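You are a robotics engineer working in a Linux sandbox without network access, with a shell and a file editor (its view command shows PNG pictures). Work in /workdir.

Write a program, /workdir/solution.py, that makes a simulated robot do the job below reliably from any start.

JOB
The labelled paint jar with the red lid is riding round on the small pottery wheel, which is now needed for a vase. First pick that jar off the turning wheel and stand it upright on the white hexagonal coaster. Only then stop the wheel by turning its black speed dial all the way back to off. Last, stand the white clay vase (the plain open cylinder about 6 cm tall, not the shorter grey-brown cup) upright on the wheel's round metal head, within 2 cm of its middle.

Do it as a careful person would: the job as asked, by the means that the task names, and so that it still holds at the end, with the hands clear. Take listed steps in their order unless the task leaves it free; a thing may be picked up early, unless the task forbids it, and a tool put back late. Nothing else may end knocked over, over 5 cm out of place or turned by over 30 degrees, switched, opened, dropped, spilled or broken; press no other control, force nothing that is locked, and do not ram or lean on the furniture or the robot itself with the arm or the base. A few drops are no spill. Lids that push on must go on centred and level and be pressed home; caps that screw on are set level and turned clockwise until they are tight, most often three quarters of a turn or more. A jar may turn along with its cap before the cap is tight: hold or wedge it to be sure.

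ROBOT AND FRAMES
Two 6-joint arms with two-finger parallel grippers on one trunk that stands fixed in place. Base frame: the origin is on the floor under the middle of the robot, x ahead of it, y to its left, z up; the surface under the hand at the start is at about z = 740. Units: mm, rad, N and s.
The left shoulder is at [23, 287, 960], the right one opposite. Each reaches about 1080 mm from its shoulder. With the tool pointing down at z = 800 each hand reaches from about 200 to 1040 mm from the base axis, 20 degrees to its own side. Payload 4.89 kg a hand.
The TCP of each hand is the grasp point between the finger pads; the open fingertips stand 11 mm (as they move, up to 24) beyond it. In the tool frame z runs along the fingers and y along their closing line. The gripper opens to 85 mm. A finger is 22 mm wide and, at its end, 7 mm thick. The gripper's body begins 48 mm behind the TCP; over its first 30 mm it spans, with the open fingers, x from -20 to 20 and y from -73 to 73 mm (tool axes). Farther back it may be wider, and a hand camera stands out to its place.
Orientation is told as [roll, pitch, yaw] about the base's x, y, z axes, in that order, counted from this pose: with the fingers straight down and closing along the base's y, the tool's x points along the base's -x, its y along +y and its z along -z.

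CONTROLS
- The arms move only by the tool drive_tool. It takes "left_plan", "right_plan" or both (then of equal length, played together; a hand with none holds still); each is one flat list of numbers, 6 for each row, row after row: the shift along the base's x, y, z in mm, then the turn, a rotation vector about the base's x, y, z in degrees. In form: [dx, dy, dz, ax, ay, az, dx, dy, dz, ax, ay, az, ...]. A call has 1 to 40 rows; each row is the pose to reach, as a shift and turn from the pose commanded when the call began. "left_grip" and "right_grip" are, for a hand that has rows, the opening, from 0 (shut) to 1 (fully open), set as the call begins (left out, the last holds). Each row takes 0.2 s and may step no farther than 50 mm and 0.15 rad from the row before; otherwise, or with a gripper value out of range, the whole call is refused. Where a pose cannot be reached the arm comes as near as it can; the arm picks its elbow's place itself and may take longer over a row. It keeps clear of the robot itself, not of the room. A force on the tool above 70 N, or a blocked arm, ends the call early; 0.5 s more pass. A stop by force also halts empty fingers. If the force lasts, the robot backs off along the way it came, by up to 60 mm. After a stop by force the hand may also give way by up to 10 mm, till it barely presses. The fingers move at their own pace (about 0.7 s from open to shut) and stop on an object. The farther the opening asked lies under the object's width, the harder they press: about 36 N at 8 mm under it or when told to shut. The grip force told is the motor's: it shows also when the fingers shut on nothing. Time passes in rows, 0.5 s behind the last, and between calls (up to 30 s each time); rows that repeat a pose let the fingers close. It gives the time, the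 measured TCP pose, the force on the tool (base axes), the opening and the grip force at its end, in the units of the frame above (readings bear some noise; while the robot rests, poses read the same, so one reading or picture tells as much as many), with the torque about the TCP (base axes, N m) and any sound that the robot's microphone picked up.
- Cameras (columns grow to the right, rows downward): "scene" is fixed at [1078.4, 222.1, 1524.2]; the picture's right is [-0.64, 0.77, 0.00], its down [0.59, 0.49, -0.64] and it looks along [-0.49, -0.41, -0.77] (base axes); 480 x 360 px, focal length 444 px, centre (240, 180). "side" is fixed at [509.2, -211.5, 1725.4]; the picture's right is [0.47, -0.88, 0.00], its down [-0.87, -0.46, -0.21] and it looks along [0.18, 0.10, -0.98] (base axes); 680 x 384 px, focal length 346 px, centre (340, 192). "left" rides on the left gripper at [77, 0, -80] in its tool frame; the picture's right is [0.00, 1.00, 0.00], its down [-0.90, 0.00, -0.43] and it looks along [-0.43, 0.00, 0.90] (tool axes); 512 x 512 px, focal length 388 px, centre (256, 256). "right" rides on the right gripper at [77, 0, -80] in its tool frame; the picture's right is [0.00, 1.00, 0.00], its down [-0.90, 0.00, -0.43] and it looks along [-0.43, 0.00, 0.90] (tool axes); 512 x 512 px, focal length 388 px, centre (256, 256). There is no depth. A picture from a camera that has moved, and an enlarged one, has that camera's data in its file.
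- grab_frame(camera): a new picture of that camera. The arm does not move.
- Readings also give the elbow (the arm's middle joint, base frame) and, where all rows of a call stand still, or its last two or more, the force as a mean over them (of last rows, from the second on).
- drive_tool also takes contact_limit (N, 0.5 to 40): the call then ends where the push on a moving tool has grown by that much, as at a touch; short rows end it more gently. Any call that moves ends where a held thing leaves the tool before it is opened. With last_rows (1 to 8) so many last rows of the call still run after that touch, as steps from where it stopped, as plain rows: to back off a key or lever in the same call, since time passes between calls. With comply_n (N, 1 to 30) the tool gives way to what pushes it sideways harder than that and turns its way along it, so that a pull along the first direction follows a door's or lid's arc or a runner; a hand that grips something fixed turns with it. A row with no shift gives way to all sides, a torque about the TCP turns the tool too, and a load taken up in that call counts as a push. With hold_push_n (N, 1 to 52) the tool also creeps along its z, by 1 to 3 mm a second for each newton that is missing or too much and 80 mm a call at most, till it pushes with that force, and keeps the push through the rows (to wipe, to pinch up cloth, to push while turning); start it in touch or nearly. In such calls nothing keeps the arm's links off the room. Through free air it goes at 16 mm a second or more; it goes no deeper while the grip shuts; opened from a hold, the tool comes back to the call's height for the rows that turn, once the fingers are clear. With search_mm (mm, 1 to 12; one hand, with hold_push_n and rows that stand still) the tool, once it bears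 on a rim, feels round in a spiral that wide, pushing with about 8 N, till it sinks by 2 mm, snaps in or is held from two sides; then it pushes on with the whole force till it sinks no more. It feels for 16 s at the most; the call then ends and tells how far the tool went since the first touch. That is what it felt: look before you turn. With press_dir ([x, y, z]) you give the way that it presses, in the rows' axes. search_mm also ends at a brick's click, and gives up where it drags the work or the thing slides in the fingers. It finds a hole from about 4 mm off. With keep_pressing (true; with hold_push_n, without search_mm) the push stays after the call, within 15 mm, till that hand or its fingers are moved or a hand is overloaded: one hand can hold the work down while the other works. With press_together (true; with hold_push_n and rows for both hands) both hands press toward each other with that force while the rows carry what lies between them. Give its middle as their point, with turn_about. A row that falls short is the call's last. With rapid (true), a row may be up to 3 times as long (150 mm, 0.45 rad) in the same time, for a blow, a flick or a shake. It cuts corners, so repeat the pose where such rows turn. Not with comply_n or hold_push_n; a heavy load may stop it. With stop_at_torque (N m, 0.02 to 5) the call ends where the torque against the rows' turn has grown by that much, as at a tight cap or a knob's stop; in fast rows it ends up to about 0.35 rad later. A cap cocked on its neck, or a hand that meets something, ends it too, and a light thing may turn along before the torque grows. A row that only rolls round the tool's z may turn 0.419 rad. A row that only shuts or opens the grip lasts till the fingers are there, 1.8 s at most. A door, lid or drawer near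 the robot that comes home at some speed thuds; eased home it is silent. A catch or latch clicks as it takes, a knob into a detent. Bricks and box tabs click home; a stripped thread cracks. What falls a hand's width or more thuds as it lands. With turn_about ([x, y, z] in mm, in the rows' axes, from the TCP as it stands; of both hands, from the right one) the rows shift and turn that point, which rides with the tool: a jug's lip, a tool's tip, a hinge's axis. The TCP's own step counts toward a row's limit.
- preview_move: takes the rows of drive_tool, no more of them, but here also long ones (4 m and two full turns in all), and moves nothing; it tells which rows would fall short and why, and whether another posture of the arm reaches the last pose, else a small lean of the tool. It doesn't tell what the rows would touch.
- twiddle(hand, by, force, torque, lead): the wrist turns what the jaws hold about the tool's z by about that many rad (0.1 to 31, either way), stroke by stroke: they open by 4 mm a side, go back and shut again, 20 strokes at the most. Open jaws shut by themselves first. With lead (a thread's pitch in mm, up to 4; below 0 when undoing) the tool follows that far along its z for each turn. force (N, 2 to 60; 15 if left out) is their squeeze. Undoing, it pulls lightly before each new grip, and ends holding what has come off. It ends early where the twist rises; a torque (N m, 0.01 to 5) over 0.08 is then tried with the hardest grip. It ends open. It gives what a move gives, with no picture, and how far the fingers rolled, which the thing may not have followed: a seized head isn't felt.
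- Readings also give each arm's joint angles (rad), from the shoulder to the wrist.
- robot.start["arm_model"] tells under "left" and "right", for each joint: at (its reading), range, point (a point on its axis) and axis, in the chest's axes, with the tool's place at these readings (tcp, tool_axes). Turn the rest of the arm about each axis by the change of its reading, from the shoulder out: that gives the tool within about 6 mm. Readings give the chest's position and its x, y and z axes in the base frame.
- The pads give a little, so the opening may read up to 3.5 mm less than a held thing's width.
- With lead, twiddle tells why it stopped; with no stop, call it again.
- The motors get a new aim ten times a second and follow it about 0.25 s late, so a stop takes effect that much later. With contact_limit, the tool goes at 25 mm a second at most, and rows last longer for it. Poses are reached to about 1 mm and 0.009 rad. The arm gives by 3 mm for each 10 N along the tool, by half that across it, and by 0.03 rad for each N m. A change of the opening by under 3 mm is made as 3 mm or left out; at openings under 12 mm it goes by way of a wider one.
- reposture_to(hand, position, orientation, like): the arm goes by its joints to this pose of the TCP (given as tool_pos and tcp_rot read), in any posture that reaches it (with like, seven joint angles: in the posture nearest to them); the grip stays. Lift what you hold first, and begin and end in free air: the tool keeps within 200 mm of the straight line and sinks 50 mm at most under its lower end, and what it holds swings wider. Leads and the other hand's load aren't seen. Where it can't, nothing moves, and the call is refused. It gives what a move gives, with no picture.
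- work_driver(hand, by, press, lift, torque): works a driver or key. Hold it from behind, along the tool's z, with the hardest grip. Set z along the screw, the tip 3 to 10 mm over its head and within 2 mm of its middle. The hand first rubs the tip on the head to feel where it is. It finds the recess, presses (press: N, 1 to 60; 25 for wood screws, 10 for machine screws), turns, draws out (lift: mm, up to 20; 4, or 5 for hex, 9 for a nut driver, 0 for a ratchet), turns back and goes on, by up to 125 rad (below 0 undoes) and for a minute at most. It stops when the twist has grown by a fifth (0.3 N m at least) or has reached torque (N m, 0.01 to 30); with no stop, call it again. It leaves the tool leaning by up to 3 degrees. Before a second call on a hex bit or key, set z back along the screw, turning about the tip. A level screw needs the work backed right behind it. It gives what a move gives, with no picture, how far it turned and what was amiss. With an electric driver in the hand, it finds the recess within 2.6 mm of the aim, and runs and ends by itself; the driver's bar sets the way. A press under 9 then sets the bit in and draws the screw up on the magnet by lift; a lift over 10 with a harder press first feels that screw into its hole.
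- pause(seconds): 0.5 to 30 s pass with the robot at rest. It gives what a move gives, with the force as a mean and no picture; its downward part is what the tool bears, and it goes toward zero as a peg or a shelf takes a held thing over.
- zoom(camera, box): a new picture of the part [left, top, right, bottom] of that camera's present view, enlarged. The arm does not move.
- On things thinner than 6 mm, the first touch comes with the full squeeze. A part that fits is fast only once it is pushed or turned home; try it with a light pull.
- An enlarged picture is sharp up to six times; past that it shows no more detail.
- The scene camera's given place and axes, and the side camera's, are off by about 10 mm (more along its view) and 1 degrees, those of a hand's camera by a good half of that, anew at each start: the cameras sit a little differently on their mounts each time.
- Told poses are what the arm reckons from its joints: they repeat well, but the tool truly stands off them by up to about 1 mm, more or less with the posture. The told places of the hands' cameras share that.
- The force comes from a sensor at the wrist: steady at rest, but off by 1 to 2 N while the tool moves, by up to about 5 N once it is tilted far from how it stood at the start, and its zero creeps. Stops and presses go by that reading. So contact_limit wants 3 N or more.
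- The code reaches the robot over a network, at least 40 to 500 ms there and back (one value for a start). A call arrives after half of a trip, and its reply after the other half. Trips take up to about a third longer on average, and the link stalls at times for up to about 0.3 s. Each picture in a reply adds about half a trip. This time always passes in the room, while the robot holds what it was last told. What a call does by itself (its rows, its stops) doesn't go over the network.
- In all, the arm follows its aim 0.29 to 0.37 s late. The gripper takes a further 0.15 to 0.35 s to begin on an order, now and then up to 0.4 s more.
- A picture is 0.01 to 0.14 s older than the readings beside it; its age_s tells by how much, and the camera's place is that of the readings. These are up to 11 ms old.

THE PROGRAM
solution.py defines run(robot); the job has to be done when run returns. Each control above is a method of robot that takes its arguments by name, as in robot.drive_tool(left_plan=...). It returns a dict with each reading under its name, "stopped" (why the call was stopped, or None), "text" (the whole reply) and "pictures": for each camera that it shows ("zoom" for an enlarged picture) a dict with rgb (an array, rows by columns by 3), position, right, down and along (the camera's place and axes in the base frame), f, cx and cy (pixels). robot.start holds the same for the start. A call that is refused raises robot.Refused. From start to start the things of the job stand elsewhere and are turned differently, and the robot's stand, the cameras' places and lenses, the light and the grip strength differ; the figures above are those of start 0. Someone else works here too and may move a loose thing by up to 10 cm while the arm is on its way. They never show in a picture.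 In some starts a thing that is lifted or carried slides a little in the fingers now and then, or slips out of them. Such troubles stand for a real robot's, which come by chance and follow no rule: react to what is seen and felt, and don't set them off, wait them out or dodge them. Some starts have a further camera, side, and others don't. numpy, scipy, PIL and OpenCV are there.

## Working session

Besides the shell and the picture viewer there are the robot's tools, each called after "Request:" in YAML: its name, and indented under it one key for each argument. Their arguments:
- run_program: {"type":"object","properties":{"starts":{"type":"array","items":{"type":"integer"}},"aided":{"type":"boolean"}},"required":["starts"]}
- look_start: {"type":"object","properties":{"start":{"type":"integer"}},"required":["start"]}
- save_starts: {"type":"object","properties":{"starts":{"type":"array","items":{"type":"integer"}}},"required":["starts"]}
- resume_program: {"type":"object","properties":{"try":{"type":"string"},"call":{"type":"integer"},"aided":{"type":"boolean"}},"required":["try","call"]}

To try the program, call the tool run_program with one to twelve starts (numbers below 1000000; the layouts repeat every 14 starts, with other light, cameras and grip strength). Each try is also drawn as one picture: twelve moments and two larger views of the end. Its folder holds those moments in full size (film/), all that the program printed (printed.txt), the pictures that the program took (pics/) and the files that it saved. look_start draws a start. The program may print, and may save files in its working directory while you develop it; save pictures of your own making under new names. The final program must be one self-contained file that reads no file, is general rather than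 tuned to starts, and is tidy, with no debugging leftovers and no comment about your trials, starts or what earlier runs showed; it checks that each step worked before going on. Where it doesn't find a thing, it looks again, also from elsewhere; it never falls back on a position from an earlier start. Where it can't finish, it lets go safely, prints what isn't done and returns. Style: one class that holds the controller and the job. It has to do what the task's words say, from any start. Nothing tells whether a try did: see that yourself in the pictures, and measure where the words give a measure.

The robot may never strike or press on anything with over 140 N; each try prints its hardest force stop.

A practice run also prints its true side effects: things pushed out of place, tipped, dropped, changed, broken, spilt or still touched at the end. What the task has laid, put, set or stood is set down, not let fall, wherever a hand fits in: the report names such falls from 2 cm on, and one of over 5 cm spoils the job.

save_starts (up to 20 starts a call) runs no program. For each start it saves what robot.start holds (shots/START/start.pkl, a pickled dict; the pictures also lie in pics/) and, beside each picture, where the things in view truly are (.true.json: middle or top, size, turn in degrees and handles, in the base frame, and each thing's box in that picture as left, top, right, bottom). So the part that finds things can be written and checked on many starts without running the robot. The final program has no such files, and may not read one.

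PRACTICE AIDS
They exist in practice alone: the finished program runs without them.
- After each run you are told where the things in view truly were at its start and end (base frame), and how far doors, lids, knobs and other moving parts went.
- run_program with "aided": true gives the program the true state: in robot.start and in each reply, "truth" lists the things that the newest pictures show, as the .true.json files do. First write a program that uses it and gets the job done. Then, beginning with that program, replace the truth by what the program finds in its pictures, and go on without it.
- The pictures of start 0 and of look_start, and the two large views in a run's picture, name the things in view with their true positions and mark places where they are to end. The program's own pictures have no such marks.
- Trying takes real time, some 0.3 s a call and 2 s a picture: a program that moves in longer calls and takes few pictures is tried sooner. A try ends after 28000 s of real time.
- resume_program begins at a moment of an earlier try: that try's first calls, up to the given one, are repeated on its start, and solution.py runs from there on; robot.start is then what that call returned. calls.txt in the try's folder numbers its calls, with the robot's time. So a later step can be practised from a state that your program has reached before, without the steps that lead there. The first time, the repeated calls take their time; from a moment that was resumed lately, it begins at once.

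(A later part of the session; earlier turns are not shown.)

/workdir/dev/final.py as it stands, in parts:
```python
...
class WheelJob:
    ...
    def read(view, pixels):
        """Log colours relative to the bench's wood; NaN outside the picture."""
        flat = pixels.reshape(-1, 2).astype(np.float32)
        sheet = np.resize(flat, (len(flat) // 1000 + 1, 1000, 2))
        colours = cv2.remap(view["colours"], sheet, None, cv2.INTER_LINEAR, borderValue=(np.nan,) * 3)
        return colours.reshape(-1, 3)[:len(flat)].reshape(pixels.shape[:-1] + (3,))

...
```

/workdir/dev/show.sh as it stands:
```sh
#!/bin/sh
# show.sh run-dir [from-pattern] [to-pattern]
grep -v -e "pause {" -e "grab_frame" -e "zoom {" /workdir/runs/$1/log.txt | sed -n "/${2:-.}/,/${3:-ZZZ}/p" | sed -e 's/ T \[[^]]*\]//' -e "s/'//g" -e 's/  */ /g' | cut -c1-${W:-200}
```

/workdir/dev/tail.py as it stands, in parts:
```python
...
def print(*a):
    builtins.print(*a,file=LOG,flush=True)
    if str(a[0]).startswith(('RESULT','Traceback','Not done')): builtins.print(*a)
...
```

Request:
run_program:
  starts: [3,4,5,6,7,8,9,10,11,12]
  aided: true

```text
start 3: the program ran to its end; ended at 180 s after 87 calls; force stops 0; side effects: none; picture: runs/009_start3/film.png
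truly, at the start (base frame, mm): red paint jar middle [985.0, -1.0, 872.0], turned 57.0 degrees; hexagonal clay coaster middle [792.0, 136.0, 743.0], turned 89.0 degrees; wheel speed dial middle [902.0, 60.0, 794.0], turned to 60.0 degrees (shut 0.0, open 120.0); dry clay vase middle [910.0, 416.0, 771.0], turned -16.0 degrees; round clay coaster middle [583.0, -195.0, 743.0], turned -135.0 degrees; lump of soft clay middle [498.0, -308.0, 766.0]; unpainted clay star middle [723.0, -193.0, 752.0], turned -135.0 degrees; ware board middle [742.0, -99.0, 744.0], turned -135.0 degrees; damp clay bowl middle [772.0, -135.0, 762.0], turned -135.0 degrees; canvas board middle [513.0, -329.0, 746.0], turned -135.0 degrees; damp clay tile middle [762.0, -20.0, 752.0], turned -135.0 degrees; clay roller middle [555.0, -371.0, 765.0], turned -135.0 degrees; damp clay cup middle [831.0, -74.0, 774.0], turned -135.0 degrees; water bowl middle [714.0, -382.0, 768.0], turned -135.0 degrees; water sprayer trigger middle [944.0, -215.0, 920.0], turned to -0.0 degrees (shut 0.0, open 20.0); water jug middle [856.0, -297.0, 812.0], turned 115.0 degrees
truly, at the end (base frame, mm): red paint jar middle [790.0, 136.0, 777.0], turned 34.0 degrees; hexagonal clay coaster middle [792.0, 136.0, 743.0], turned 89.0 degrees; wheel speed dial middle [902.0, 60.0, 794.0], turned to 0.0 degrees (shut 0.0, open 120.0); dry clay vase middle [972.0, -13.0, 873.0], turned -42.0 degrees; top of the wheel head top [976.0, -14.0, 842.0], turned -146.0 degrees; pink sponge middle [484.0, -576.0, 756.0]; emery cloth middle [383.0, -594.0, 743.0], its own corners [[366.0, -541.0, 755.0], [284.0, -561.0, 744.0], [456.0, -686.0, 745.0], [466.0, -629.0, 740.0]], 100% lying open; clay roller middle [555.0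, -371.0, 765.0], turned -135.0 degrees; lump of soft clay middle [498.0, -308.0, 766.0]; care card middle [569.0, -513.0, 740.0], its own corners [[499.0, -490.0, 740.0], [582.0, -585.0, 740.0], [640.0, -536.0, 740.0], [556.0, -440.0, 740.0]], 100% lying open; canvas board middle [513.0, -329.0, 746.0], turned -135.0 degrees; sanding sponge middle [258.0, -580.0, 753.0]; rubber stamp middle [566.0, -643.0, 777.0], turned -125.0 degrees; wooden modelling spatula middle [635.0, -447.0, 742.0], turned -45.0 degrees; clay chiminea middle [248.0, -693.0, 792.0], turned -151.0 degrees; art brush middle [775.0, -554.0, 866.0], turned -117.0 degrees
truly, parts that move: wheel speed dial turns from 0 (shut) to 120 (open) degrees: 60 at the start, -0 to 60 on the way, 0 at the end; water sprayer trigger turns from 0 (shut) to 20 (open) degrees: -0 at the start, -0 to -0 on the way, -0 at the end; kitchen scale tare button slides from 0 (shut) to 2 (open) mm: -0 at the start, -0 to -0 on the way, -0 at the end; wheel head turns from 0 (shut) to 180 (open) degrees: 9554.3 at the start, 9554.3 to 35269.3 on the way, 35269.2 at the end; power knob turns from 0 (shut) to 70 (open) degrees: 0 at the start, 0 to 0 on the way, 0 at the end

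start 4: the program ran to its end; ended at 201 s after 86 calls; force stops 0; side effects: none; picture: runs/009_start4/film.png
truly, at the start (base frame, mm): red paint jar middle [978.0, -69.0, 872.0], turned 82.0 degrees; hexagonal clay coaster middle [761.0, 221.0, 743.0], turned -162.0 degrees; wheel speed dial middle [902.0, -11.0, 794.0], turned to 60.0 degrees (shut 0.0, open 120.0); dry clay vase middle [703.0, 82.0, 771.0], turned -149.0 degrees; top of the wheel head top [976.0, -85.0, 842.0], turned 92.0 degrees; round clay coaster middle [583.0, -266.0, 743.0], turned -135.0 degrees; lump of soft clay middle [498.0, -379.0, 766.0]; kitchen scale tare button middle [968.0, 142.0, 759.0], slid to -0.0 (shut 0.0, open 2.0); unpainted clay star middle [723.0, -264.0, 752.0], turned -135.0 degrees; canvas board middle [513.0, -400.0, 746.0], turned -135.0 degrees; ware board middle [742.0, -170.0, 744.0], turned -135.0 degrees; damp clay bowl middle [772.0, -206.0, 762.0], turned -135.0 degrees; clay roller middle [555.0, -442.0, 765.0], turned -135.0 degrees; damp clay tile middle [762.0, -90.0, 752.0], turned -135.0 degrees
truly, at the end (base frame, mm): red paint jar middle [758.0, 221.0, 777.0], turned 10.0 degrees; hexagonal clay coaster middle [761.0, 221.0, 743.0], turned -162.0 degrees; wheel speed dial middle [902.0, -11.0, 794.0], turned to 0.0 degrees (shut 0.0, open 120.0); dry clay vase middle [975.0, -86.0, 873.0], turned -159.0 degrees; top of the wheel head top [976.0, -85.0, 842.0], turned -59.0 degrees; lump of soft clay middle [498.0, -379.0, 766.0]; clay roller middle [555.0, -442.0, 765.0], turned -135.0 degrees; canvas board middle [513.0, -400.0, 746.0], turned -135.0 degrees; pink sponge middle [484.0, -647.0, 756.0]; care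 card middle [569.0, -583.0, 740.0], its own corners [[499.0, -560.0, 740.0], [582.0, -656.0, 740.0], [640.0, -606.0, 740.0], [556.0, -511.0, 740.0]], 100% lying open; emery cloth middle [383.0, -665.0, 743.0], its own corners [[366.0, -612.0, 755.0], [284.0, -631.0, 744.0], [456.0, -757.0, 745.0], [465.0, -700.0, 740.0]], 100% lying open; sanding sponge middle [258.0, -651.0, 753.0]; wooden modelling spatula middle [635.0, -518.0, 742.0], turned -45.0 degrees; rubber stamp middle [566.0, -714.0, 777.0], turned -125.0 degrees; art brush middle [775.0, -624.0, 866.0], turned -117.0 degrees; round clay coaster middle [583.0, -266.0, 743.0], turned -135.0 degrees
truly, parts that move: wheel speed dial turns from 0 (shut) to 120 (open) degrees: 60 at the start, -0 to 60 on the way, 0 at the end; kitchen scale tare button slides from 0 (shut) to 2 (open) mm: -0 at the start, -0 to -0 on the way, -0 at the end; wheel head turns from 0 (shut) to 180 (open) degrees: 5738.3 at the start, 5738.3 to 52275.6 on the way, 52275.6 at the end; water sprayer trigger turns from 0 (shut) to 20 (open) degrees: -0 at the start, -0 to -0 on the way, -0 at the end; heat dial turns from 0 (shut) to 120 (open) degrees: 0 at the start, 0 to 0 on the way, 0 at the end

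start 5: the program ran to its end; ended at 162 s after 70 calls; force stops 0; side effects: none; picture: runs/009_start5/film.png
truly, at the start (base frame, mm): red paint jar middle [735.0, 584.0, 872.0], turned 166.0 degrees; hexagonal clay coaster middle [370.0, 382.0, 743.0], turned 152.0 degrees; wheel speed dial middle [645.0, 580.0, 794.0], turned to 60.0 degrees (shut 0.0, open 120.0); dry clay vase middle [319.0, 619.0, 771.0], turned -59.0 degrees; top of the wheel head top [750.0, 580.0, 842.0], turned 176.0 degrees; red paint jar lid middle [735.0, 584.0, 899.0], turned 166.0 degrees; lump of soft clay middle [620.0, 34.0, 766.0]; damp clay tile middle [603.0, 425.0, 752.0], turned -90.0 degrees; wheel head middle [750.0, 580.0, 838.0], turned to 2786.3 degrees (shut 0.0, open 180.0); round clay coaster middle [600.0, 175.0, 743.0], turned -90.0 degrees; damp clay cup middle [690.0, 435.0, 774.0], turned -90.0 degrees; canvas board middle [645.0, 30.0, 746.0], turned -90.0 degrees; mini pottery wheel middle [721.0, 580.0, 787.0], turned -90.0 degrees; clay roller middle [705.0, 30.0, 765.0], turned -90.0 degrees; kitchen scale tare button middle [584.0, 735.0, 759.0], slid to -0.0 (shut 0.0, open 2.0); ware board middle [645.0, 355.0, 744.0], turned -90.0 degrees
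truly, at the end (base frame, mm): red paint jar middle [369.0, 378.0, 777.0], turned 153.0 degrees; hexagonal clay coaster middle [370.0, 382.0, 743.0], turned 152.0 degrees; wheel speed dial middle [645.0, 580.0, 794.0], turned to 0.0 degrees (shut 0.0, open 120.0); dry clay vase middle [748.0, 579.0, 873.0], turned -97.0 degrees; top of the wheel head top [750.0, 580.0, 842.0], turned -101.0 degrees; red paint jar lid middle [369.0, 379.0, 804.0], turned 153.0 degrees; damp clay tile middle [603.0, 425.0, 752.0], turned -90.0 degrees; clay pinch bowl middle [667.0, -488.0, 751.0], turned -90.0 degrees; damp clay cup middle [690.0, 435.0, 774.0], turned -90.0 degrees; clay stopper middle [661.0, -527.0, 748.0], turned -90.0 degrees; wheel head middle [750.0, 580.0, 838.0], turned to 39589.1 degrees (shut 0.0, open 180.0); ware board middle [645.0, 355.0, 744.0], turned -90.0 degrees; sanding sponge middle [643.0, -328.0, 753.0]; clay chiminea middle [715.0, -415.0, 792.0], turned -106.0 degrees; clay ball middle [673.0, -615.0, 749.0], turned -90.0 degrees; damp clay bowl middle [692.0, 350.0, 762.0], turned -90.0 degrees
truly, parts that move: wheel speed dial turns from 0 (shut) to 120 (open) degrees: 60 at the start, -0 to 60.2 on the way, 0 at the end; wheel head turns from 0 (shut) to 180 (open) degrees: 2786.3 at the start, 2786.3 to 39589.1 on the way, 39589.1 at the end; kitchen scale tare button slides from 0 (shut) to 2 (open) mm: -0 at the start, -0 to -0 on the way, -0 at the end; water sprayer trigger turns from 0 (shut) to 20 (open) degrees: -0 at the start, -0 to -0 on the way, -0 at the end; top drawer slides from 0 (shut) to 304 (open) mm: 0 at the start, 0 to 0 on the way, 0 at the end

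start 6: the program ran to its end; ended at 187 s after 76 calls; force stops 0; side effects: none; picture: runs/009_start6/film.png
truly, at the start (base frame, mm): red paint jar middle [696.0, 615.0, 872.0], turned -104.0 degrees; hexagonal clay coaster middle [377.0, 395.0, 743.0], turned -98.0 degrees; wheel speed dial middle [595.0, 630.0, 794.0], turned to 60.0 degrees (shut 0.0, open 120.0); dry clay vase middle [499.0, 606.0, 771.0], turned -168.0 degrees; top of the wheel head top [700.0, 630.0, 842.0], turned -94.0 degrees; lump of soft clay middle [570.0, 85.0, 766.0]; canvas board middle [595.0, 80.0, 746.0], turned -90.0 degrees; clay roller middle [655.0, 80.0, 765.0], turned -90.0 degrees; round clay coaster middle [550.0, 225.0, 743.0], turned -90.0 degrees
truly, at the end (base frame, mm): red paint jar middle [377.0, 394.0, 777.0], turned 153.0 degrees; hexagonal clay coaster middle [377.0, 395.0, 743.0], turned -98.0 degrees; wheel speed dial middle [595.0, 630.0, 794.0], turned to 0.0 degrees (shut 0.0, open 120.0); dry clay vase middle [698.0, 630.0, 873.0], turned -178.0 degrees; top of the wheel head top [700.0, 630.0, 842.0], turned 122.0 degrees; red paint jar lid middle [377.0, 394.0, 804.0], turned 153.0 degrees; damp clay tile middle [553.0, 475.0, 752.0], turned -90.0 degrees; damp clay cup middle [640.0, 485.0, 774.0], turned -90.0 degrees; clay stopper middle [611.0, -477.0, 748.0], turned -90.0 degrees; ware board middle [595.0, 405.0, 744.0], turned -90.0 degrees; clay pinch bowl middle [617.0, -438.0, 751.0], turned -90.0 degrees; wheel head middle [700.0, 630.0, 838.0], turned to 44132.3 degrees (shut 0.0, open 180.0); damp clay bowl middle [642.0, 400.0, 762.0], turned -90.0 degrees; clay ball middle [623.0, -564.0, 749.0],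 turned -90.0 degrees; clay ball middle [631.0, -559.0, 749.0], turned -90.0 degrees; clay chiminea middle [665.0, -365.0, 792.0], turned -106.0 degrees
truly, parts that move: wheel speed dial turns from 0 (shut) to 120 (open) degrees: 60 at the start, -0 to 60 on the way, 0 at the end; wheel head turns from 0 (shut) to 180 (open) degrees: 7505.9 at the start, 7505.9 to 44132.3 on the way, 44132.3 at the end; kitchen scale tare button slides from 0 (shut) to 2 (open) mm: -0 at the start, -0 to -0 on the way, -0 at the end; water sprayer trigger turns from 0 (shut) to 20 (open) degrees: -0 at the start, -0 to -0 on the way, -0 at the end; heat dial turns from 0 (shut) to 120 (open) degrees: 0 at the start, 0 to 0 on the way, 0 at the end

start 7: the program ran to its end; ended at 241 s after 106 calls; force stops 0; side effects: none; picture: runs/009_start7/film.png
truly, at the start (base frame, mm): red paint jar middle [989.0, -76.0, 872.0], turned 35.0 degrees; hexagonal clay coaster middle [723.0, 256.0, 743.0], turned 64.0 degrees; wheel speed dial middle [902.0, -10.0, 794.0], turned to 60.0 degrees (shut 0.0, open 120.0); dry clay vase middle [900.0, 406.0, 771.0], turned -169.0 degrees; top of the wheel head top [976.0, -85.0, 842.0], turned 45.0 degrees; round clay coaster middle [583.0, -265.0, 743.0], turned -135.0 degrees; unpainted clay star middle [723.0, -264.0, 752.0], turned -135.0 degrees; lump of soft clay middle [498.0, -378.0, 766.0]; ware board middle [742.0, -170.0, 744.0], turned -135.0 degrees; damp clay bowl middle [772.0, -206.0, 762.0], turned -135.0 degrees; damp clay tile middle [762.0, -90.0, 752.0], turned -135.0 degrees; canvas board middle [513.0, -399.0, 746.0], turned -135.0 degrees; damp clay cup middle [831.0, -144.0, 774.0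], turned -135.0 degrees; clay roller middle [555.0, -442.0, 765.0], turned -135.0 degrees
truly, at the end (base frame, mm): red paint jar middle [719.0, 256.0, 777.0], turned -151.0 degrees; hexagonal clay coaster middle [723.0, 256.0, 743.0], turned 64.0 degrees; wheel speed dial middle [902.0, -10.0, 794.0], turned to 0.0 degrees (shut 0.0, open 120.0); dry clay vase middle [977.0, -85.0, 873.0], turned 173.0 degrees; top of the wheel head top [976.0, -85.0, 842.0], turned 49.0 degrees; lump of soft clay middle [498.0, -378.0, 766.0]; clay roller middle [555.0, -442.0, 765.0], turned -135.0 degrees; canvas board middle [513.0, -399.0, 746.0], turned -135.0 degrees; pink sponge middle [484.0, -647.0, 756.0]; care card middle [569.0, -583.0, 740.0], its own corners [[499.0, -560.0, 740.0], [582.0, -656.0, 740.0], [640.0, -606.0, 740.0], [556.0, -510.0, 740.0]], 100% lying open; emery cloth middle [383.0, -665.0, 743.0], its own corners [[366.0, -612.0, 755.0], [284.0, -631.0, 744.0], [456.0, -757.0, 745.0], [466.0, -700.0, 740.0]], 100% lying open; sanding sponge middle [258.0, -651.0, 753.0]; wooden modelling spatula middle [635.0, -517.0, 742.0], turned -45.0 degrees; rubber stamp middle [566.0, -714.0, 777.0], turned -125.0 degrees; art brush middle [775.0, -624.0, 866.0], turned -117.0 degrees; round clay coaster middle [583.0, -265.0, 743.0], turned -135.0 degrees
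truly, parts that move: wheel speed dial turns from 0 (shut) to 120 (open) degrees: 60 at the start, -0 to 60 on the way, 0 at the end; kitchen scale tare button slides from 0 (shut) to 2 (open) mm: -0 at the start, -0 to -0 on the way, -0 at the end; wheel head turns from 0 (shut) to 180 (open) degrees: 11991.5 at the start, 11991.5 to 53103.8 on the way, 53103.6 at the end; top drawer slides from 0 (shut) to 304 (open) mm: 0 at the start, 0 to 0 on the way, 0 at the end

start 8: the program ran to its end; ended at 346 s after 152 calls; force stops 0; side effects: red paint was dropped, not set down; picture: runs/009_start8/film.png
truly, at the start (base frame, mm): red paint jar middle [992.0, -85.0, 872.0], turned 3.0 degrees; hexagonal clay coaster middle [681.0, 84.0, 743.0], turned -57.0 degrees; wheel speed dial middle [902.0, -11.0, 794.0], turned to 60.0 degrees (shut 0.0, open 120.0); dry clay vase middle [847.0, 362.0, 771.0], turned -58.0 degrees; top of the wheel head top [976.0, -85.0, 842.0], turned 13.0 degrees; round clay coaster middle [583.0, -266.0, 743.0], turned -135.0 degrees; lump of soft clay middle [498.0, -379.0, 766.0]; canvas board middle [513.0, -400.0, 746.0], turned -135.0 degrees; clay roller middle [555.0, -442.0, 765.0], turned -135.0 degrees; unpainted clay star middle [723.0, -264.0, 752.0], turned -135.0 degrees; ware board middle [742.0, -170.0, 744.0], turned -135.0 degrees; damp clay bowl middle [772.0, -206.0, 762.0], turned -135.0 degrees; damp clay tile middle [762.0, -90.0, 752.0], turned -135.0 degrees; water bowl middle [714.0, -453.0, 768.0], turned -135.0 degrees; damp clay cup middle [831.0, -145.0, 774.0], turned -135.0 degrees; wooden modelling spatula middle [635.0, -518.0, 742.0], turned -45.0 degrees
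truly, at the end (base frame, mm): red paint jar middle [679.0, 83.0, 777.0], turned 82.0 degrees; hexagonal clay coaster middle [681.0, 84.0, 743.0], turned -57.0 degrees; wheel speed dial middle [902.0, -11.0, 794.0], turned to 0.0 degrees (shut 0.0, open 120.0); dry clay vase middle [973.0, -81.0, 873.0], turned -86.0 degrees; top of the wheel head top [976.0, -85.0, 842.0], turned -131.0 degrees; lump of soft clay middle [498.0, -379.0, 766.0]; clay roller middle [555.0, -442.0, 765.0], turned -135.0 degrees; canvas board middle [513.0, -400.0, 746.0], turned -135.0 degrees; pink sponge middle [484.0, -647.0, 756.0]; care card middle [569.0, -583.0, 740.0], its own corners [[499.0, -560.0, 740.0], [582.0, -656.0, 740.0], [640.0, -606.0, 740.0], [556.0, -511.0, 740.0]], 100% lying open; emery cloth middle [383.0, -665.0, 743.0], its own corners [[366.0, -612.0, 755.0], [284.0, -631.0, 744.0], [456.0, -757.0, 745.0], [465.0, -700.0, 740.0]], 100% lying open; sanding sponge middle [258.0, -651.0, 753.0]; wooden modelling spatula middle [635.0, -518.0, 742.0], turned -45.0 degrees; rubber stamp middle [566.0, -714.0, 777.0], turned -125.0 degrees; art brush middle [775.0, -624.0, 866.0], turned -117.0 degrees; round clay coaster middle [583.0, -266.0, 743.0], turned -135.0 degrees
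truly, parts that move: wheel speed dial turns from 0 (shut) to 120 (open) degrees: 60 at the start, -0 to 60.3 on the way, 0 at the end; kitchen scale tare button slides from 0 (shut) to 2 (open) mm: -0 at the start, -0 to -0 on the way, -0 at the end; wheel head turns from 0 (shut) to 180 (open) degrees: 10159.1 at the start, 10159.1 to 105484 on the way, 105484 at the end; water sprayer trigger turns from 0 (shut) to 20 (open) degrees: -0 at the start, -0 to -0 on the way, -0 at the end; top drawer slides from 0 (shut) to 304 (open) mm: 0 at the start, 0 to 0 on the way, 0 at the end

start 9: the program ran to its end; ended at 217 s after 99 calls; force stops 0; side effects: none; picture: runs/009_start9/film.png
truly, at the start (base frame, mm): red paint jar middle [1009.0, -34.0, 872.0], turned 100.0 degrees; hexagonal clay coaster middle [581.0, -72.0, 743.0], turned 53.0 degrees; wheel speed dial middle [937.0, 25.0, 794.0], turned to 60.0 degrees (shut 0.0, open 120.0); dry clay vase middle [1019.0, 385.0, 771.0], turned -16.0 degrees; top of the wheel head top [1011.0, -49.0, 842.0], turned 110.0 degrees; lump of soft clay middle [533.0, -343.0, 766.0]; clay roller middle [591.0, -406.0, 765.0], turned -135.0 degrees; round clay coaster middle [619.0, -230.0, 743.0], turned -135.0 degrees; unpainted clay star middle [758.0, -229.0, 752.0], turned -135.0 degrees; canvas board middle [548.0, -364.0, 746.0], turned -135.0 degrees; water bowl middle [750.0, -417.0, 768.0], turned -135.0 degrees; water jug middle [891.0, -332.0, 812.0], turned 115.0 degrees; damp clay bowl middle [808.0, -171.0, 762.0], turned -135.0 degrees; water sprayer trigger middle [979.0, -250.0, 920.0], turned to -0.0 degrees (shut 0.0, open 20.0); wooden modelling spatula middle [670.0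, -482.0, 742.0], turned -45.0 degrees; ware board middle [778.0, -134.0, 744.0], turned -135.0 degrees
truly, at the end (base frame, mm): red paint jar middle [577.0, -74.0, 777.0], turned 123.0 degrees; hexagonal clay coaster middle [581.0, -72.0, 743.0], turned 53.0 degrees; wheel speed dial middle [937.0, 25.0, 794.0], turned to 0.0 degrees (shut 0.0, open 120.0); dry clay vase middle [1009.0, -49.0, 873.0], turned -45.0 degrees; top of the wheel head top [1011.0, -49.0, 842.0], turned -110.0 degrees; lump of soft clay middle [533.0, -343.0, 766.0]; pink sponge middle [520.0, -612.0, 756.0]; clay roller middle [591.0, -406.0, 765.0], turned -135.0 degrees; emery cloth middle [418.0, -630.0, 743.0], its own corners [[402.0, -576.0, 755.0], [319.0, -596.0, 744.0], [492.0, -722.0, 745.0], [501.0, -665.0, 740.0]], 100% lying open; canvas board middle [548.0, -364.0, 746.0], turned -135.0 degrees; sanding sponge middle [294.0, -615.0, 753.0]; care card middle [605.0, -548.0, 740.0], its own corners [[534.0, -525.0, 740.0], [618.0, -621.0, 740.0], [675.0, -571.0, 740.0], [592.0, -475.0, 740.0]], 100% lying open; rubber stamp middle [601.0, -679.0, 777.0], turned -125.0 degrees; clay chiminea middle [283.0, -728.0, 792.0], turned -151.0 degrees; wooden modelling spatula middle [670.0, -482.0, 742.0], turned -45.0 degrees
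truly, parts that move: wheel speed dial turns from 0 (shut) to 120 (open) degrees: 60 at the start, -0 to 60.4 on the way, 0 at the end; water sprayer trigger turns from 0 (shut) to 20 (open) degrees: -0 at the start, -0 to -0 on the way, -0 at the end; wheel head turns from 0 (shut) to 180 (open) degrees: 12344.3 at the start, 12344.3 to 54385.1 on the way, 54384.8 at the end; kitchen scale tare button slides from 0 (shut) to 2 (open) mm: -0 at the start, -0 to -0 on the way, -0 at the end; heat dial turns from 0 (shut) to 120 (open) degrees: 0 at the start, 0 to 0 on the way, 0 at the end; power knob turns from 0 (shut) to 70 (open) degrees: 0 at the start, 0 to 0 on the way, 0 at the end; dryer door turns from 0 (shut) to 115 (open) degrees: 0 at the start, 0 to 0 on the way, 0 at the end

start 10: the program ran to its end; ended at 169 s after 73 calls; force stops 0; side effects: none; picture: runs/009_start10/film.png
truly, at the start (base frame, mm): red paint jar middle [983.0, -71.0, 872.0], turned 64.0 degrees; hexagonal clay coaster middle [637.0, -9.0, 743.0], turned 115.0 degrees; wheel speed dial middle [902.0, -11.0, 794.0], turned to 60.0 degrees (shut 0.0, open 120.0); dry clay vase middle [784.0, 63.0, 771.0], turned 11.0 degrees; top of the wheel head top [976.0, -85.0, 842.0], turned 74.0 degrees; round clay coaster middle [583.0, -266.0, 743.0], turned -135.0 degrees; lump of soft clay middle [498.0, -379.0, 766.0]; unpainted clay star middle [723.0, -264.0, 752.0], turned -135.0 degrees; canvas board middle [513.0, -400.0, 746.0], turned -135.0 degrees; ware board middle [742.0, -170.0, 744.0], turned -135.0 degrees; damp clay bowl middle [772.0, -206.0, 762.0], turned -135.0 degrees; clay roller middle [555.0, -442.0, 765.0], turned -135.0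 degrees; damp clay tile middle [762.0, -90.0, 752.0], turned -135.0 degrees; damp clay cup middle [831.0, -145.0, 774.0], turned -135.0 degrees; water bowl middle [714.0, -453.0, 768.0], turned -135.0 degrees; water sprayer trigger middle [944.0, -286.0, 920.0], turned to -0.0 degrees (shut 0.0, open 20.0)
truly, at the end (base frame, mm): red paint jar middle [634.0, -8.0, 777.0], turned -109.0 degrees; hexagonal clay coaster middle [637.0, -9.0, 743.0], turned 115.0 degrees; wheel speed dial middle [902.0, -11.0, 794.0], turned to 0.0 degrees (shut 0.0, open 120.0); dry clay vase middle [975.0, -86.0, 873.0], turned 21.0 degrees; top of the wheel head top [976.0, -85.0, 842.0], turned 149.0 degrees; lump of soft clay middle [498.0, -379.0, 766.0]; clay roller middle [555.0, -442.0, 765.0], turned -135.0 degrees; canvas board middle [513.0, -400.0, 746.0], turned -135.0 degrees; pink sponge middle [484.0, -647.0, 756.0]; care card middle [569.0, -583.0, 740.0], its own corners [[499.0, -560.0, 740.0], [582.0, -656.0, 740.0], [640.0, -606.0, 740.0], [556.0, -511.0, 740.0]], 100% lying open; emery cloth middle [383.0, -665.0, 743.0], its own corners [[366.0, -612.0, 755.0], [284.0, -631.0, 744.0], [456.0, -757.0, 745.0], [465.0, -700.0, 740.0]], 100% lying open; sanding sponge middle [258.0, -651.0, 753.0]; wooden modelling spatula middle [635.0, -518.0, 742.0], turned -45.0 degrees; rubber stamp middle [566.0, -714.0, 777.0], turned -125.0 degrees; art brush middle [775.0, -624.0, 866.0], turned -117.0 degrees; round clay coaster middle [583.0, -266.0, 743.0], turned -135.0 degrees
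truly, parts that move: wheel speed dial turns from 0 (shut) to 120 (open) degrees: 60 at the start, -0 to 60.3 on the way, 0 at the end; water sprayer trigger turns from 0 (shut) to 20 (open) degrees: -0 at the start, -0 to -0 on the way, -0 at the end; kitchen scale tare button slides from 0 (shut) to 2 (open) mm: -0 at the start, -0 to -0 on the way, -0 at the end; wheel head turns from 0 (shut) to 180 (open) degrees: 5961.5 at the start, 5961.5 to 41324.4 on the way, 41324.4 at the end

start 11: the program ran to its end; ended at 184 s after 73 calls; force stops 0; side effects: none; picture: runs/009_start11/film.png
truly, at the start (base frame, mm): red paint jar middle [985.0, -72.0, 872.0], turned 57.0 degrees; hexagonal clay coaster middle [508.0, -68.0, 743.0], turned -90.0 degrees; wheel speed dial middle [902.0, -11.0, 794.0], turned to 60.0 degrees (shut 0.0, open 120.0); dry clay vase middle [617.0, 164.0, 771.0], turned 90.0 degrees; top of the wheel head top [976.0, -85.0, 842.0], turned 67.0 degrees; round clay coaster middle [583.0, -266.0, 743.0], turned -135.0 degrees; lump of soft clay middle [498.0, -379.0, 766.0]; unpainted clay star middle [723.0, -264.0, 752.0], turned -135.0 degrees; ware board middle [742.0, -170.0, 744.0], turned -135.0 degrees; damp clay bowl middle [772.0, -206.0, 762.0], turned -135.0 degrees; canvas board middle [513.0, -400.0, 746.0], turned -135.0 degrees; clay roller middle [555.0, -442.0, 765.0], turned -135.0 degrees; damp clay tile middle [762.0, -90.0, 752.0], turned -135.0 degrees; damp clay cup middle [831.0, -145.0, 774.0], turned -135.0 degrees; water bowl middle [714.0, -453.0, 768.0], turned -135.0 degrees; water sprayer trigger middle [944.0, -286.0, 920.0], turned to -0.0 degrees (shut 0.0, open 20.0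)
truly, at the end (base frame, mm): red paint jar middle [507.0, -70.0, 777.0], turned -14.0 degrees; hexagonal clay coaster middle [508.0, -68.0, 743.0], turned -90.0 degrees; wheel speed dial middle [902.0, -11.0, 794.0], turned to 0.0 degrees (shut 0.0, open 120.0); dry clay vase middle [974.0, -85.0, 873.0], turned 68.0 degrees; top of the wheel head top [976.0, -85.0, 842.0], turned -95.0 degrees; lump of soft clay middle [498.0, -379.0, 766.0]; clay roller middle [555.0, -442.0, 765.0], turned -135.0 degrees; canvas board middle [513.0, -400.0, 746.0], turned -135.0 degrees; pink sponge middle [484.0, -647.0, 756.0]; care card middle [569.0, -583.0, 740.0], its own corners [[499.0, -560.0, 740.0], [582.0, -656.0, 740.0], [640.0, -606.0, 740.0], [556.0, -511.0, 740.0]], 100% lying open; emery cloth middle [383.0, -665.0, 743.0], its own corners [[366.0, -612.0, 755.0], [284.0, -631.0, 744.0], [456.0, -757.0, 745.0], [465.0, -700.0, 740.0]], 100% lying open; sanding sponge middle [258.0, -651.0, 753.0]; wooden modelling spatula middle [635.0, -518.0, 742.0], turned -45.0 degrees; rubber stamp middle [566.0, -714.0, 777.0], turned -125.0 degrees; art brush middle [775.0, -624.0, 866.0], turned -117.0 degrees; round clay coaster middle [583.0, -266.0, 743.0], turned -135.0 degrees
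truly, parts that move: wheel speed dial turns from 0 (shut) to 120 (open) degrees: 60 at the start, -0 to 60 on the way, 0 at the end; water sprayer trigger turns from 0 (shut) to 20 (open) degrees: -0 at the start, -0 to -0 on the way, -0 at the end; wheel head turns from 0 (shut) to 180 (open) degrees: 11815.1 at the start, 11815.1 to 45039.6 on the way, 45039.6 at the end; kitchen scale tare button slides from 0 (shut) to 2 (open) mm: -0 at the start, -0 to -0 on the way, -0 at the end; top drawer slides from 0 (shut) to 304 (open) mm: 0 at the start, 0 to 0 on the way, 0 at the end

start 12: the program ran to its end; ended at 165 s after 72 calls; force stops 0; side effects: none; picture: runs/009_start12/film.png
truly, at the start (base frame, mm): red paint jar middle [983.0, -71.0, 872.0], turned 64.0 degrees; hexagonal clay coaster middle [668.0, 124.0, 743.0], turned 154.0 degrees; wheel speed dial middle [902.0, -11.0, 794.0], turned to 60.0 degrees (shut 0.0, open 120.0); dry clay vase middle [886.0, 214.0, 771.0], turned 98.0 degrees; top of the wheel head top [976.0, -85.0, 842.0], turned 74.0 degrees; round clay coaster middle [583.0, -266.0, 743.0], turned -135.0 degrees; unpainted clay star middle [723.0, -264.0, 752.0], turned -135.0 degrees; ware board middle [742.0, -170.0, 744.0], turned -135.0 degrees; damp clay bowl middle [772.0, -206.0, 762.0], turned -135.0 degrees; lump of soft clay middle [498.0, -379.0, 766.0]; damp clay tile middle [762.0, -90.0, 752.0], turned -135.0 degrees; damp clay cup middle [831.0, -145.0, 774.0], turned -135.0 degrees; water sprayer trigger middle [944.0, -286.0, 920.0], turned to -0.0 degrees (shut 0.0, open 20.0); canvas board middle [513.0, -400.0, 746.0], turned -135.0 degrees; clay roller middle [555.0, -442.0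, 765.0], turned -135.0 degrees
truly, at the end (base frame, mm): red paint jar middle [665.0, 124.0, 777.0], turned -30.0 degrees; hexagonal clay coaster middle [668.0, 124.0, 743.0], turned 154.0 degrees; wheel speed dial middle [902.0, -11.0, 794.0], turned to 0.0 degrees (shut 0.0, open 120.0); dry clay vase middle [983.0, -88.0, 873.0], turned 76.0 degrees; top of the wheel head top [976.0, -85.0, 842.0], turned -16.0 degrees; lump of soft clay middle [498.0, -379.0, 766.0]; clay roller middle [555.0, -442.0, 765.0], turned -135.0 degrees; canvas board middle [513.0, -400.0, 746.0], turned -135.0 degrees; pink sponge middle [484.0, -647.0, 756.0]; care card middle [569.0, -583.0, 740.0], its own corners [[499.0, -560.0, 740.0], [582.0, -656.0, 740.0], [640.0, -606.0, 740.0], [556.0, -511.0, 740.0]], 100% lying open; emery cloth middle [383.0, -665.0, 743.0], its own corners [[366.0, -612.0, 755.0], [284.0, -631.0, 744.0], [456.0, -757.0, 745.0], [465.0, -700.0, 740.0]], 100% lying open; sanding sponge middle [258.0, -651.0, 753.0]; wooden modelling spatula middle [635.0, -518.0, 742.0], turned -45.0 degrees; rubber stamp middle [566.0, -714.0, 777.0], turned -125.0 degrees; art brush middle [775.0, -624.0, 866.0], turned -117.0 degrees; round clay coaster middle [583.0, -266.0, 743.0], turned -135.0 degrees
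truly, parts that move: wheel speed dial turns from 0 (shut) to 120 (open) degrees: 60 at the start, -0 to 60.2 on the way, 0 at the end; water sprayer trigger turns from 0 (shut) to 20 (open) degrees: -0 at the start, -0 to -0 on the way, -0 at the end; kitchen scale tare button slides from 0 (shut) to 2 (open) mm: -0 at the start, -0 to -0 on the way, -0 at the end; wheel head turns from 0 (shut) to 180 (open) degrees: 11249.9 at the start, 11249.9 to 41879 on the way, 41879 at the end; power knob turns from 0 (shut) to 70 (open) degrees: 0 at the start, 0 to 0 on the way, 0 at the end
```

```bash
cd /workdir; cat > dev/ev.py <<'E'
import sys,re,glob
for pat in sys.argv[1:]:
  for d in sorted(glob.glob(f'/workdir/runs/{pat}'),key=lambda d:int(d.split('start')[1].split('_')[0])):
    out=[];L=open(d+'/log.txt').read().split('\n'); began=False
    for l in L:
        l=re.sub(r' +',' ',l.strip())
        if l.startswith('pick '): out.append('| '+l.split()[1]+l.split()[2][0].upper()+str(round(float(l.replace(']',' ').split()[-1])))); began=True
        elif l.startswith('= pick False'): out.append('FAIL')
        elif l.startswith('seat'): out.append(re.sub(r'\[ ','[',l[5:]).replace(' err ','e'))
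        elif 'left the tool' in l: out.append('DROP'+l.split()[0])
        elif 'thud' in l: out.append('THUD')
        elif l.startswith('find') and began: out.append('find:'+l.split()[1])
        elif l.startswith(('free_spot','stand_up','turn_dial')): out.append(l.split()[0])
        elif l.startswith(('Not done','Traceback')): out.append(l)
        elif 'TRUTH hexag' in l: out.append('coaster-moved')
        elif 'stopped in' in l and 'as much as was asked' not in l: out.append('STOP('+l.split('hand):')[-1][:40]+')')
    print(d.split('/')[-1],' '.join(out))
E
python dev/ev.py '009_*'; W=175 dev/show.sh 009_start8 "^transfer jar" "^stop_wheel" | grep -v -e let_go -e "search" | cut -c1-175
```

```text
009_start3 | jarL35 [10. 25.1]e[0. -0.5] turn_dial | vaseL35 [10.5 16.7]e[6.7 -4.8] | vaseL35 [8. 18.2]e[3.8 -3.5]
009_start4 | jarR30 DROP#29 | jarL30 [2.2 26.7]e[1.6 0.1] turn_dial | vaseR22 [1.1 22. ]e[1.2 -0.9]
009_start5 | jarL30 [11.9 22.2]e[4.1 -3.2] turn_dial | vaseL0 [3.9 17.2]e[2.2 -5.6]
009_start6 | jarL30 [8.4 27.3]e[0.4 -0.4] turn_dial | vaseL0 FAIL | vaseL0 [2.4 19. ]e[0.3 -2.8]
009_start7 | jarR30 [5. 22.]e[7.5 -4.9] | jarL30 [4.2 26. ]e[2.4 -0.3] turn_dial | vaseL45 [15.2 14.7]e[14.5 -6.5] | vaseR22 [2. -9.9]e[1.3 -2.7]
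009_start8 | jarR30 [18.6 21. ]e[10.8 -6. ] | jarR30 DROP#45 | jarR30 [5.9 23.6]e[6.4 -2.9] | jarR30 [12.3 18.5]e[12. -7.7] | jarR30 [13.2 18.3]e[12.5 -8. ] | jarR30 [10.3 -2.1]e[0.6 -0. ] turn_dial | vaseL45 [7.9 21.4]e[3.4 0. ]
009_start9 | jarR38 [18.9 23.1]e[10.9 -5.2] | jarR30 [3.9 24.8]e[2.7 -1.8] turn_dial STOP( the torque grew by the amount asked) turn_dial | vaseL52 [8.5 23.4]e[3.8 1.1]
009_start10 | jarR30 [-9. 27.2]e[0.9 -0.1] turn_dial | vaseR25 [2.4 10. ]e[1.5 -3.1]
009_start11 | jarR30 [-4.8 24.8]e[1.6 -2.2] turn_dial | vaseR22 [1. 22.]e[1. -1.4]
009_start12 | jarR30 [-0.9 26.1]e[1.6 -0.9] turn_dial | vaseL45 [0. 22.]e[-6.8 0.5]
transfer jar coaster 7
pick jar right [976.5 -83.1 878.4 12.3 30. ]
 #18 t=40.2 r rows=6 {right_grip: 1.0} -> [938. -90.9 949.2 12.1 30.1] F [0.3 0.4 0.4] open 85.2 0.0 
 #21 t=48.0 r rows=27 {contact_limit: 8} -> [976. -83.3 878.1 12.6 30.1] F [-0.4 0.1 0.2] open 85.2 0.0 
 TRUTH orbit 14.1
 #22 t=49.7 r rows=4 {right_grip: 0.96} -> [976. -83.4 878.1 12.6 30.1] F [-0.2 0.2 -0.1] open 82.4 0.1 
 #23 t=51.3 r rows=4 {right_grip: 0.92} -> [976. -83.4 878.1 12.6 30.1] F [-0.4 -0.1 0.1] open 78.4 0.1 
 TRUTH orbit 11.0
 #24 t=53.0 r rows=4 {right_grip: 0.88} -> [976. -83.4 878.2 12.6 30.1] F [-0.2 -0.1 0. ] open 75.2 0.1 
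 TRUTH orbit 10.2
 #25 t=54.6 r rows=4 {right_grip: 0.84} -> [976. -83.4 878.2 12.6 30.1] F [-0.4 0.4 0. ] open 72.4 0.0 
 TRUTH orbit 7.8
 #26 t=56.4 r rows=3 {right_grip: 0.0} -> [976. -83.5 878.2 12.6 30. ] F [0.1 0.6 0.5] open 53.6 29.9 
 TRUTH orbit 7.3
 #27 t=58.3 r rows=5 {} -> [975.8 -83.4 908. 12.6 30. ] F [ 0.2 0.4 -1.7] open 53.6 29.5 
 TRUTH red paint jar [983. -83. 902.] tilt 0 now None
 = pick True
set_down jar [681.7 84.5 810.4] coaster
 #28 t=62.3 r rows=16 {} -> [682.1 84.4 853.2 29.3 30. ] F [ 1.2 -0.5 -0.5] open 53.2 28.6 
 TRUTH red paint jar [689. 88. 847.] tilt 0 now None
 seat [18.6 21. ] err [10.8 -6. ]
 #31 t=68.1 r rows=16 {contact_limit: 6} -> [666. 75.6 801.5 29.3 30. ] F [ 0.5 -0.8 -0.9] open 53.2 28.9 
 TRUTH red paint jar [672. 79. 795.] tilt 0 now None
 #32 t=71.9 r rows=19 {contact_limit: 4} -> [664.8 75.3 783.1 29.2 30.2] F [ 1.5 -0.5 1.7] open 53.2 28.2 stopped in row 15 (right hand): the force on the tool changed by as m
 TRUTH red paint jar [672. 79. 777.] tilt 0 now None
 #33 t=73.7 r rows=2 {right_grip: 0.74} -> [664.8 75.3 783.1 29.2 30.2] F [ 0.9 -0.6 0.6] open 63.6 0.0 
 #34 t=75.6 r rows=2 {right_grip: 1.0} -> [664.8 75.3 783.1 29.2 30.2] F [ 0.9 -0.7 0.7] open 85.2 0.0 
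 #35 t=78.2 r rows=9 {} -> [630.2 55.5 852.9 29.4 30.1] F [ 0.8 -1.3 -0.7] open 85.2 0.0 
inspect jar
 #36 t=81.3 r rows=11 {right_grip: 1.0} -> [680.5 84.6 960.4 29.7 -6.1] F [-0.8 -0.1 -0.2] open 85.2 0.1 
pick jar right [670.8 78.1 783.4 29.4 30. ]
 #39 t=86.7 r rows=11 {right_grip: 1.0} -> [635.9 58.4 853.2 29.2 30. ] F [ 0.9 -1. 0.7] open 85.2 0.1 
 #42 t=93.5 r rows=22 {contact_limit: 8} -> [671.2 78.3 782.8 29.2 30. ] F [ 1.1 -0.1 0.3] open 85.2 0.1 
 #43 t=96.1 r rows=3 {right_grip: 0.0} -> [671.2 78.3 783. 29.5 30. ] F [ 0.8 -0.2 0.4] open 52.8 30.0 
 #44 t=98.0 r rows=5 {} -> [671.4 78.4 813. 29.5 30. ] F [ 0.1 -0.7 -2.2] open 52.8 29.7 
 TRUTH red paint jar [672. 78. 807.] tilt 1 now None
 = pick True
set_down jar [680.7 84.2 810.4] coaster
 #45 t=100.2 r rows=10 {} -> [680.1 84. 910.4 29.5 30.1] F [ 0.7 -0.4 0.5] open 0.0 9.4 stopped in row 7 (right hand): the held thing left the tool heard: thud
 TRUTH red paint jar [667. 96. 777.] tilt 1 now None
 #46 t=101.9 r rows=2 {right_grip: 0.12} -> [679.9 83.9 910.5 29.5 30.2] F [ 0.7 -0.6 0. ] open 10.0 0.1 
 #47 t=103.9 r rows=2 {right_grip: 1.0} -> [680. 83.9 910.5 29.5 30.2] F [ 0.6 -0.3 0. ] open 85.2 0.0 
 #48 t=106.6 r rows=9 {} -> [645.5 63.7 980.8 29.5 30.2] F [ 1.1 -0.5 -0.9] open 85.2 0.1 
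inspect jar
 #49 t=109.2 r rows=9 {right_grip: 1.0} -> [695.1 93.7 959.8 29.4 -6.1] F [-0.2 0.1 -0.5] open 85.2 0.1 
pick jar right [666. 95.3 783.4 30.7 30. ]
 #52 t=114.6 r rows=11 {right_grip: 1.0} -> [631.4 74.5 853.2 31.1 29.7] F [ 0.4 -0.7 0.3] open 85.2 0.1 
 #55 t=121.4 r rows=22 {contact_limit: 8} -> [667. 95.5 783.3 30.6 30.2] F [ 1.4 -0.8 0.7] open 85.2 0.1 
 #56 t=123.4 r rows=3 {right_grip: 0.0} -> [666.9 95.5 783.4 30.6 30.2] F [ 1.4 -0.6 0.7] open 52.8 29.8 
 #57 t=125.3 r rows=5 {} -> [667. 95.4 812.9 30.6 30.2] F [ 0.7 -0.9 -1.6] open 52.8 30.1 
 TRUTH red paint jar [667. 95. 806.] tilt 1 now None
 = pick True
set_down jar [680.7 84.2 810.4] coaster
 #58 t=128.2 r rows=10 {} -> [680.3 83.2 853.7 29.5 30.2] F [ 0.8 0.1 -1.3] open 52.8 29.7 
 TRUTH red paint jar [680. 83. 847.] tilt 1 now None
 seat [ 5.9 23.6] err [ 6.4 -2.9]
 #61 t=133.7 r rows=15 {contact_limit: 6} -> [676.1 82.2 798.8 29.5 30.1] F [ 1.3 0. -0.7] open 52.8 30.4 
 TRUTH red paint jar [676. 81. 792.] tilt 1 now None
 #62 t=137.1 r rows=19 {contact_limit: 4} -> [675.4 81.5 783.3 29.5 30.1] F [ 1.4 -0.1 0.6] open 52.8 29.4 stopped in row 13 (right hand): the force on the tool changed by as 
 TRUTH red paint jar [675. 81. 777.] tilt 1 now None
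 #63 t=138.8 r rows=2 {right_grip: 0.74} -> [675.4 81.5 783.3 29.5 30.1] F [ 1.2 -0.4 0.2] open 63.2 0.1 
 #64 t=140.4 r rows=2 {right_grip: 1.0} -> [675.6 81.3 783.3 29.3 30.2] F [ 1.5 -0.2 0.2] open 85.2 0.0 
 #65 t=143.1 r rows=9 {} -> [640. 61.5 852.9 29.3 30.2] F [ 1.7 -0.6 -0.4] open 85.2 0.1 
inspect jar
 #66 t=146.1 r rows=11 {right_grip: 1.0} -> [691.4 90.5 960.2 29.5 -5.9] F [-1. -0.8 -0.6] open 85.2 0.0 
pick jar right [674.6 80.6 783.4 29.4 30. ]
 #69 t=151.5 r rows=11 {right_grip: 1.0} -> [639.6 61.5 853. 29.6 30. ] F [ 1. -0.8 -0.2] open 85.2 0.0 
 #72 t=158.3 r rows=22 {contact_limit: 8} -> [675.4 79.9 783.5 29.6 30. ] F [ 1.4 -0.6 0.5] open 85.2 0.0 
 #73 t=161.0 r rows=3 {right_grip: 0.0} -> [675.4 79.9 783.7 29.3 30. ] F [ 1. -1.5 -0.5] open 52.8 29.8 
 #74 t=162.8 r rows=5 {} -> [675.6 79.9 813.5 29.3 30. ] F [ 0.7 -0.7 -1.7] open 52.8 29.1 
 TRUTH red paint jar [676. 80. 807.] tilt 1 now None
 = pick True
set_down jar [681. 84.5 810.4] coaster
 #75 t=165.7 r rows=10 {} -> [680.7 84.8 853. 29.3 30.1] F [ 0.9 -0.5 -1. ] open 52.0 28.6 
 TRUTH red paint jar [681. 85. 846.] tilt 2 now None
 seat [12.3 18.5] err [12. -7.7]
 #78 t=171.1 r rows=14 {contact_limit: 6} -> [670.7 78.5 803.7 29.3 30. ] F [ 0.5 -1. -0.9] open 52.0 27.6 
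 TRUTH red paint jar [671. 78. 796.] tilt 2 now None
 #79 t=175.1 r rows=19 {contact_limit: 4} -> [670.6 78.3 784.3 29.9 29.9] F [ 1.5 -0.6 0.7] open 52.0 27.6 stopped in row 16 (right hand): the force on the tool changed by as 
 TRUTH red paint jar [671. 78. 777.] tilt 2 now None
 #80 t=176.7 r rows=2 {right_grip: 0.73} -> [670.6 78.3 784.3 29.7 29.9] F [ 0.6 -0.7 0.3] open 62.4 0.0 
 #81 t=178.5 r rows=2 {right_grip: 1.0} -> [670.5 78.3 784.3 29.9 29.9] F [ 0.8 -0.5 0.3] open 85.2 0.0 
 #82 t=181.2 r rows=9 {} -> [635.3 58.5 853.5 29.7 29.6] F [ 0.8 -0.3 -0.9] open 85.2 0.1 
inspect jar
 #83 t=184.2 r rows=11 {right_grip: 1.0} -> [685.5 86.7 960.4 29.5 -5.7] F [-1.2 0. 0. ] open 85.2 0.0 
pick jar right [670.4 77.5 783.4 29.4 30. ]
 #86 t=189.8 r rows=11 {right_grip: 1.0} -> [635.7 58.2 853.5 29.6 29.6] F [ 0.8 -0.4 0.4] open 85.2 0.0 
 #89 t=196.6 r rows=22 {contact_limit: 8} -> [671.1 77.6 783.6 29.1 30.1] F [ 1.1 -0.6 -0.3] open 85.2 0.1 
 #90 t=199.3 r rows=3 {right_grip: 0.0} -> [671.2 77.5 783.9 29.1 30.1] F [ 1.6 -0.6 -0.5] open 52.0 29.5 
 #91 t=201.1 r rows=5 {} -> [671. 77.3 813.6 29. 30.1] F [ 0.9 -0.8 -1.8] open 52.0 29.5 
 TRUTH red paint jar [671. 77. 807.] tilt 1 now None
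 = pick True
set_down jar [680.7 84.5 810.4] coaster
 #92 t=203.9 r rows=10 {} -> [680.2 84.8 853.3 29.6 30.1] F [ 1. -0.9 -0.6] open 52.0 29.6 
 TRUTH red paint jar [681. 85. 846.] tilt 1 now None
 seat [13.2 18.3] err [12.5 -8. ]
 #95 t=209.4 r rows=14 {contact_limit: 6} -> [669.8 78. 804.3 29.5 30.2] F [ 0.2 -0.6 -0.5] open 52.0 30.1 
 TRUTH red paint jar [671. 78. 797.] tilt 1 now None
 #96 t=213.5 r rows=20 {contact_limit: 4} -> [669.2 77.5 783.8 29.6 30.1] F [ 1.4 -0.5 0.7] open 52.0 29.2 stopped in row 17 (right hand): the force on the tool changed by as 
 TRUTH red paint jar [670. 77. 777.] tilt 1 now None
 #97 t=215.2 r rows=2 {right_grip: 0.73} -> [669.2 77.5 783.8 29.6 30.1] F [ 1.1 -0.7 0.2] open 62.4 0.0 
 #98 t=217.0 r rows=2 {right_grip: 1.0} -> [669.2 77.5 783.8 29.6 30.1] F [ 1.4 -1. 0.4] open 85.2 0.1 
 #99 t=219.6 r rows=9 {} -> [634.4 57.6 853.6 29.6 30.1] F [ 1.4 -0.6 -0.8] open 85.2 0.1 
inspect jar
 #100 t=222.7 r rows=11 {right_grip: 1.0} -> [684.3 87. 959.8 29.1 -5.9] F [-0.2 -0.9 -1.1] open 85.2 0.1 
pick jar right [669. 76.9 783.4 29.4 30. ]
 #103 t=228.2 r rows=11 {right_grip: 1.0} -> [634.5 57.3 853.6 29.3 29.6] F [ 1. -0.6 0.5] open 85.2 0.0 
 #106 t=235.0 r rows=22 {contact_limit: 8} -> [669.6 77.3 782.7 29.3 30.1] F [ 1. -0.9 0.9] open 85.2 0.1 
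 #107 t=237.1 r rows=3 {right_grip: 0.0} -> [669.7 77.2 782.9 29.5 30.1] F [ 1. -0.9 0.6] open 52.0 29.8 
 #108 t=239.5 r rows=5 {} -> [669.7 77.2 812.7 29.5 30.1] F [ 0.9 -0.4 -0.6] open 50.4 29.3 
 TRUTH red paint jar [678. 81. 777.] tilt 1 now None
 = pick True
set_down jar [680.4 84.6 810.4] coaster
 #109 t=242.4 r rows=10 {} -> [680.2 84.7 853.3 29.5 30.4] F [ 1. -1.1 -0.7] open 50.4 29.1 
 TRUTH red paint jar [688. 89. 817.] tilt 1 now None
 seat [10.3 -2.1] err [ 0.6 -0. ]
 #112 t=247.4 r rows=12 {contact_limit: 6} -> [671.1 78.6 824.9 29.5 29.9] F [ 1.1 -0.6 -0.2] open 50.4 29.1 
 TRUTH red paint jar [679. 83. 789.] tilt 0 now None
 #113 t=250.4 r rows=20 {contact_limit: 4} -> [671.7 79. 812.9 29.5 30. ] F [ 0.5 -1.1 1.2] open 50.4 29.3 stopped in row 12 (right hand): the force on the tool changed by as 
 TRUTH red paint jar [680. 83. 777.] tilt 1 now None
 #114 t=252.1 r rows=2 {right_grip: 0.71} -> [671.7 79. 812.9 29.5 30. ] F [ 0.4 -1. 0.7] open 60.4 0.1 
 #115 t=253.9 r rows=2 {right_grip: 1.0} -> [671.7 79. 812.9 29.5 30. ] F [ 0.4 -1.2 0.5] open 85.2 0.1 
 #116 t=256.5 r rows=9 {} -> [637. 59.7 882.8 29.5 30. ] F [ 1. -0.7 -1.2] open 85.2 0.0 
inspect jar
 #117 t=259.4 r rows=10 {right_grip: 1.0} -> [687.1 87.6 959.8 29.6 -6.1] F [-0.3 -0.6 -1.2] open 85.2 0.1 
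stop_wheel
```

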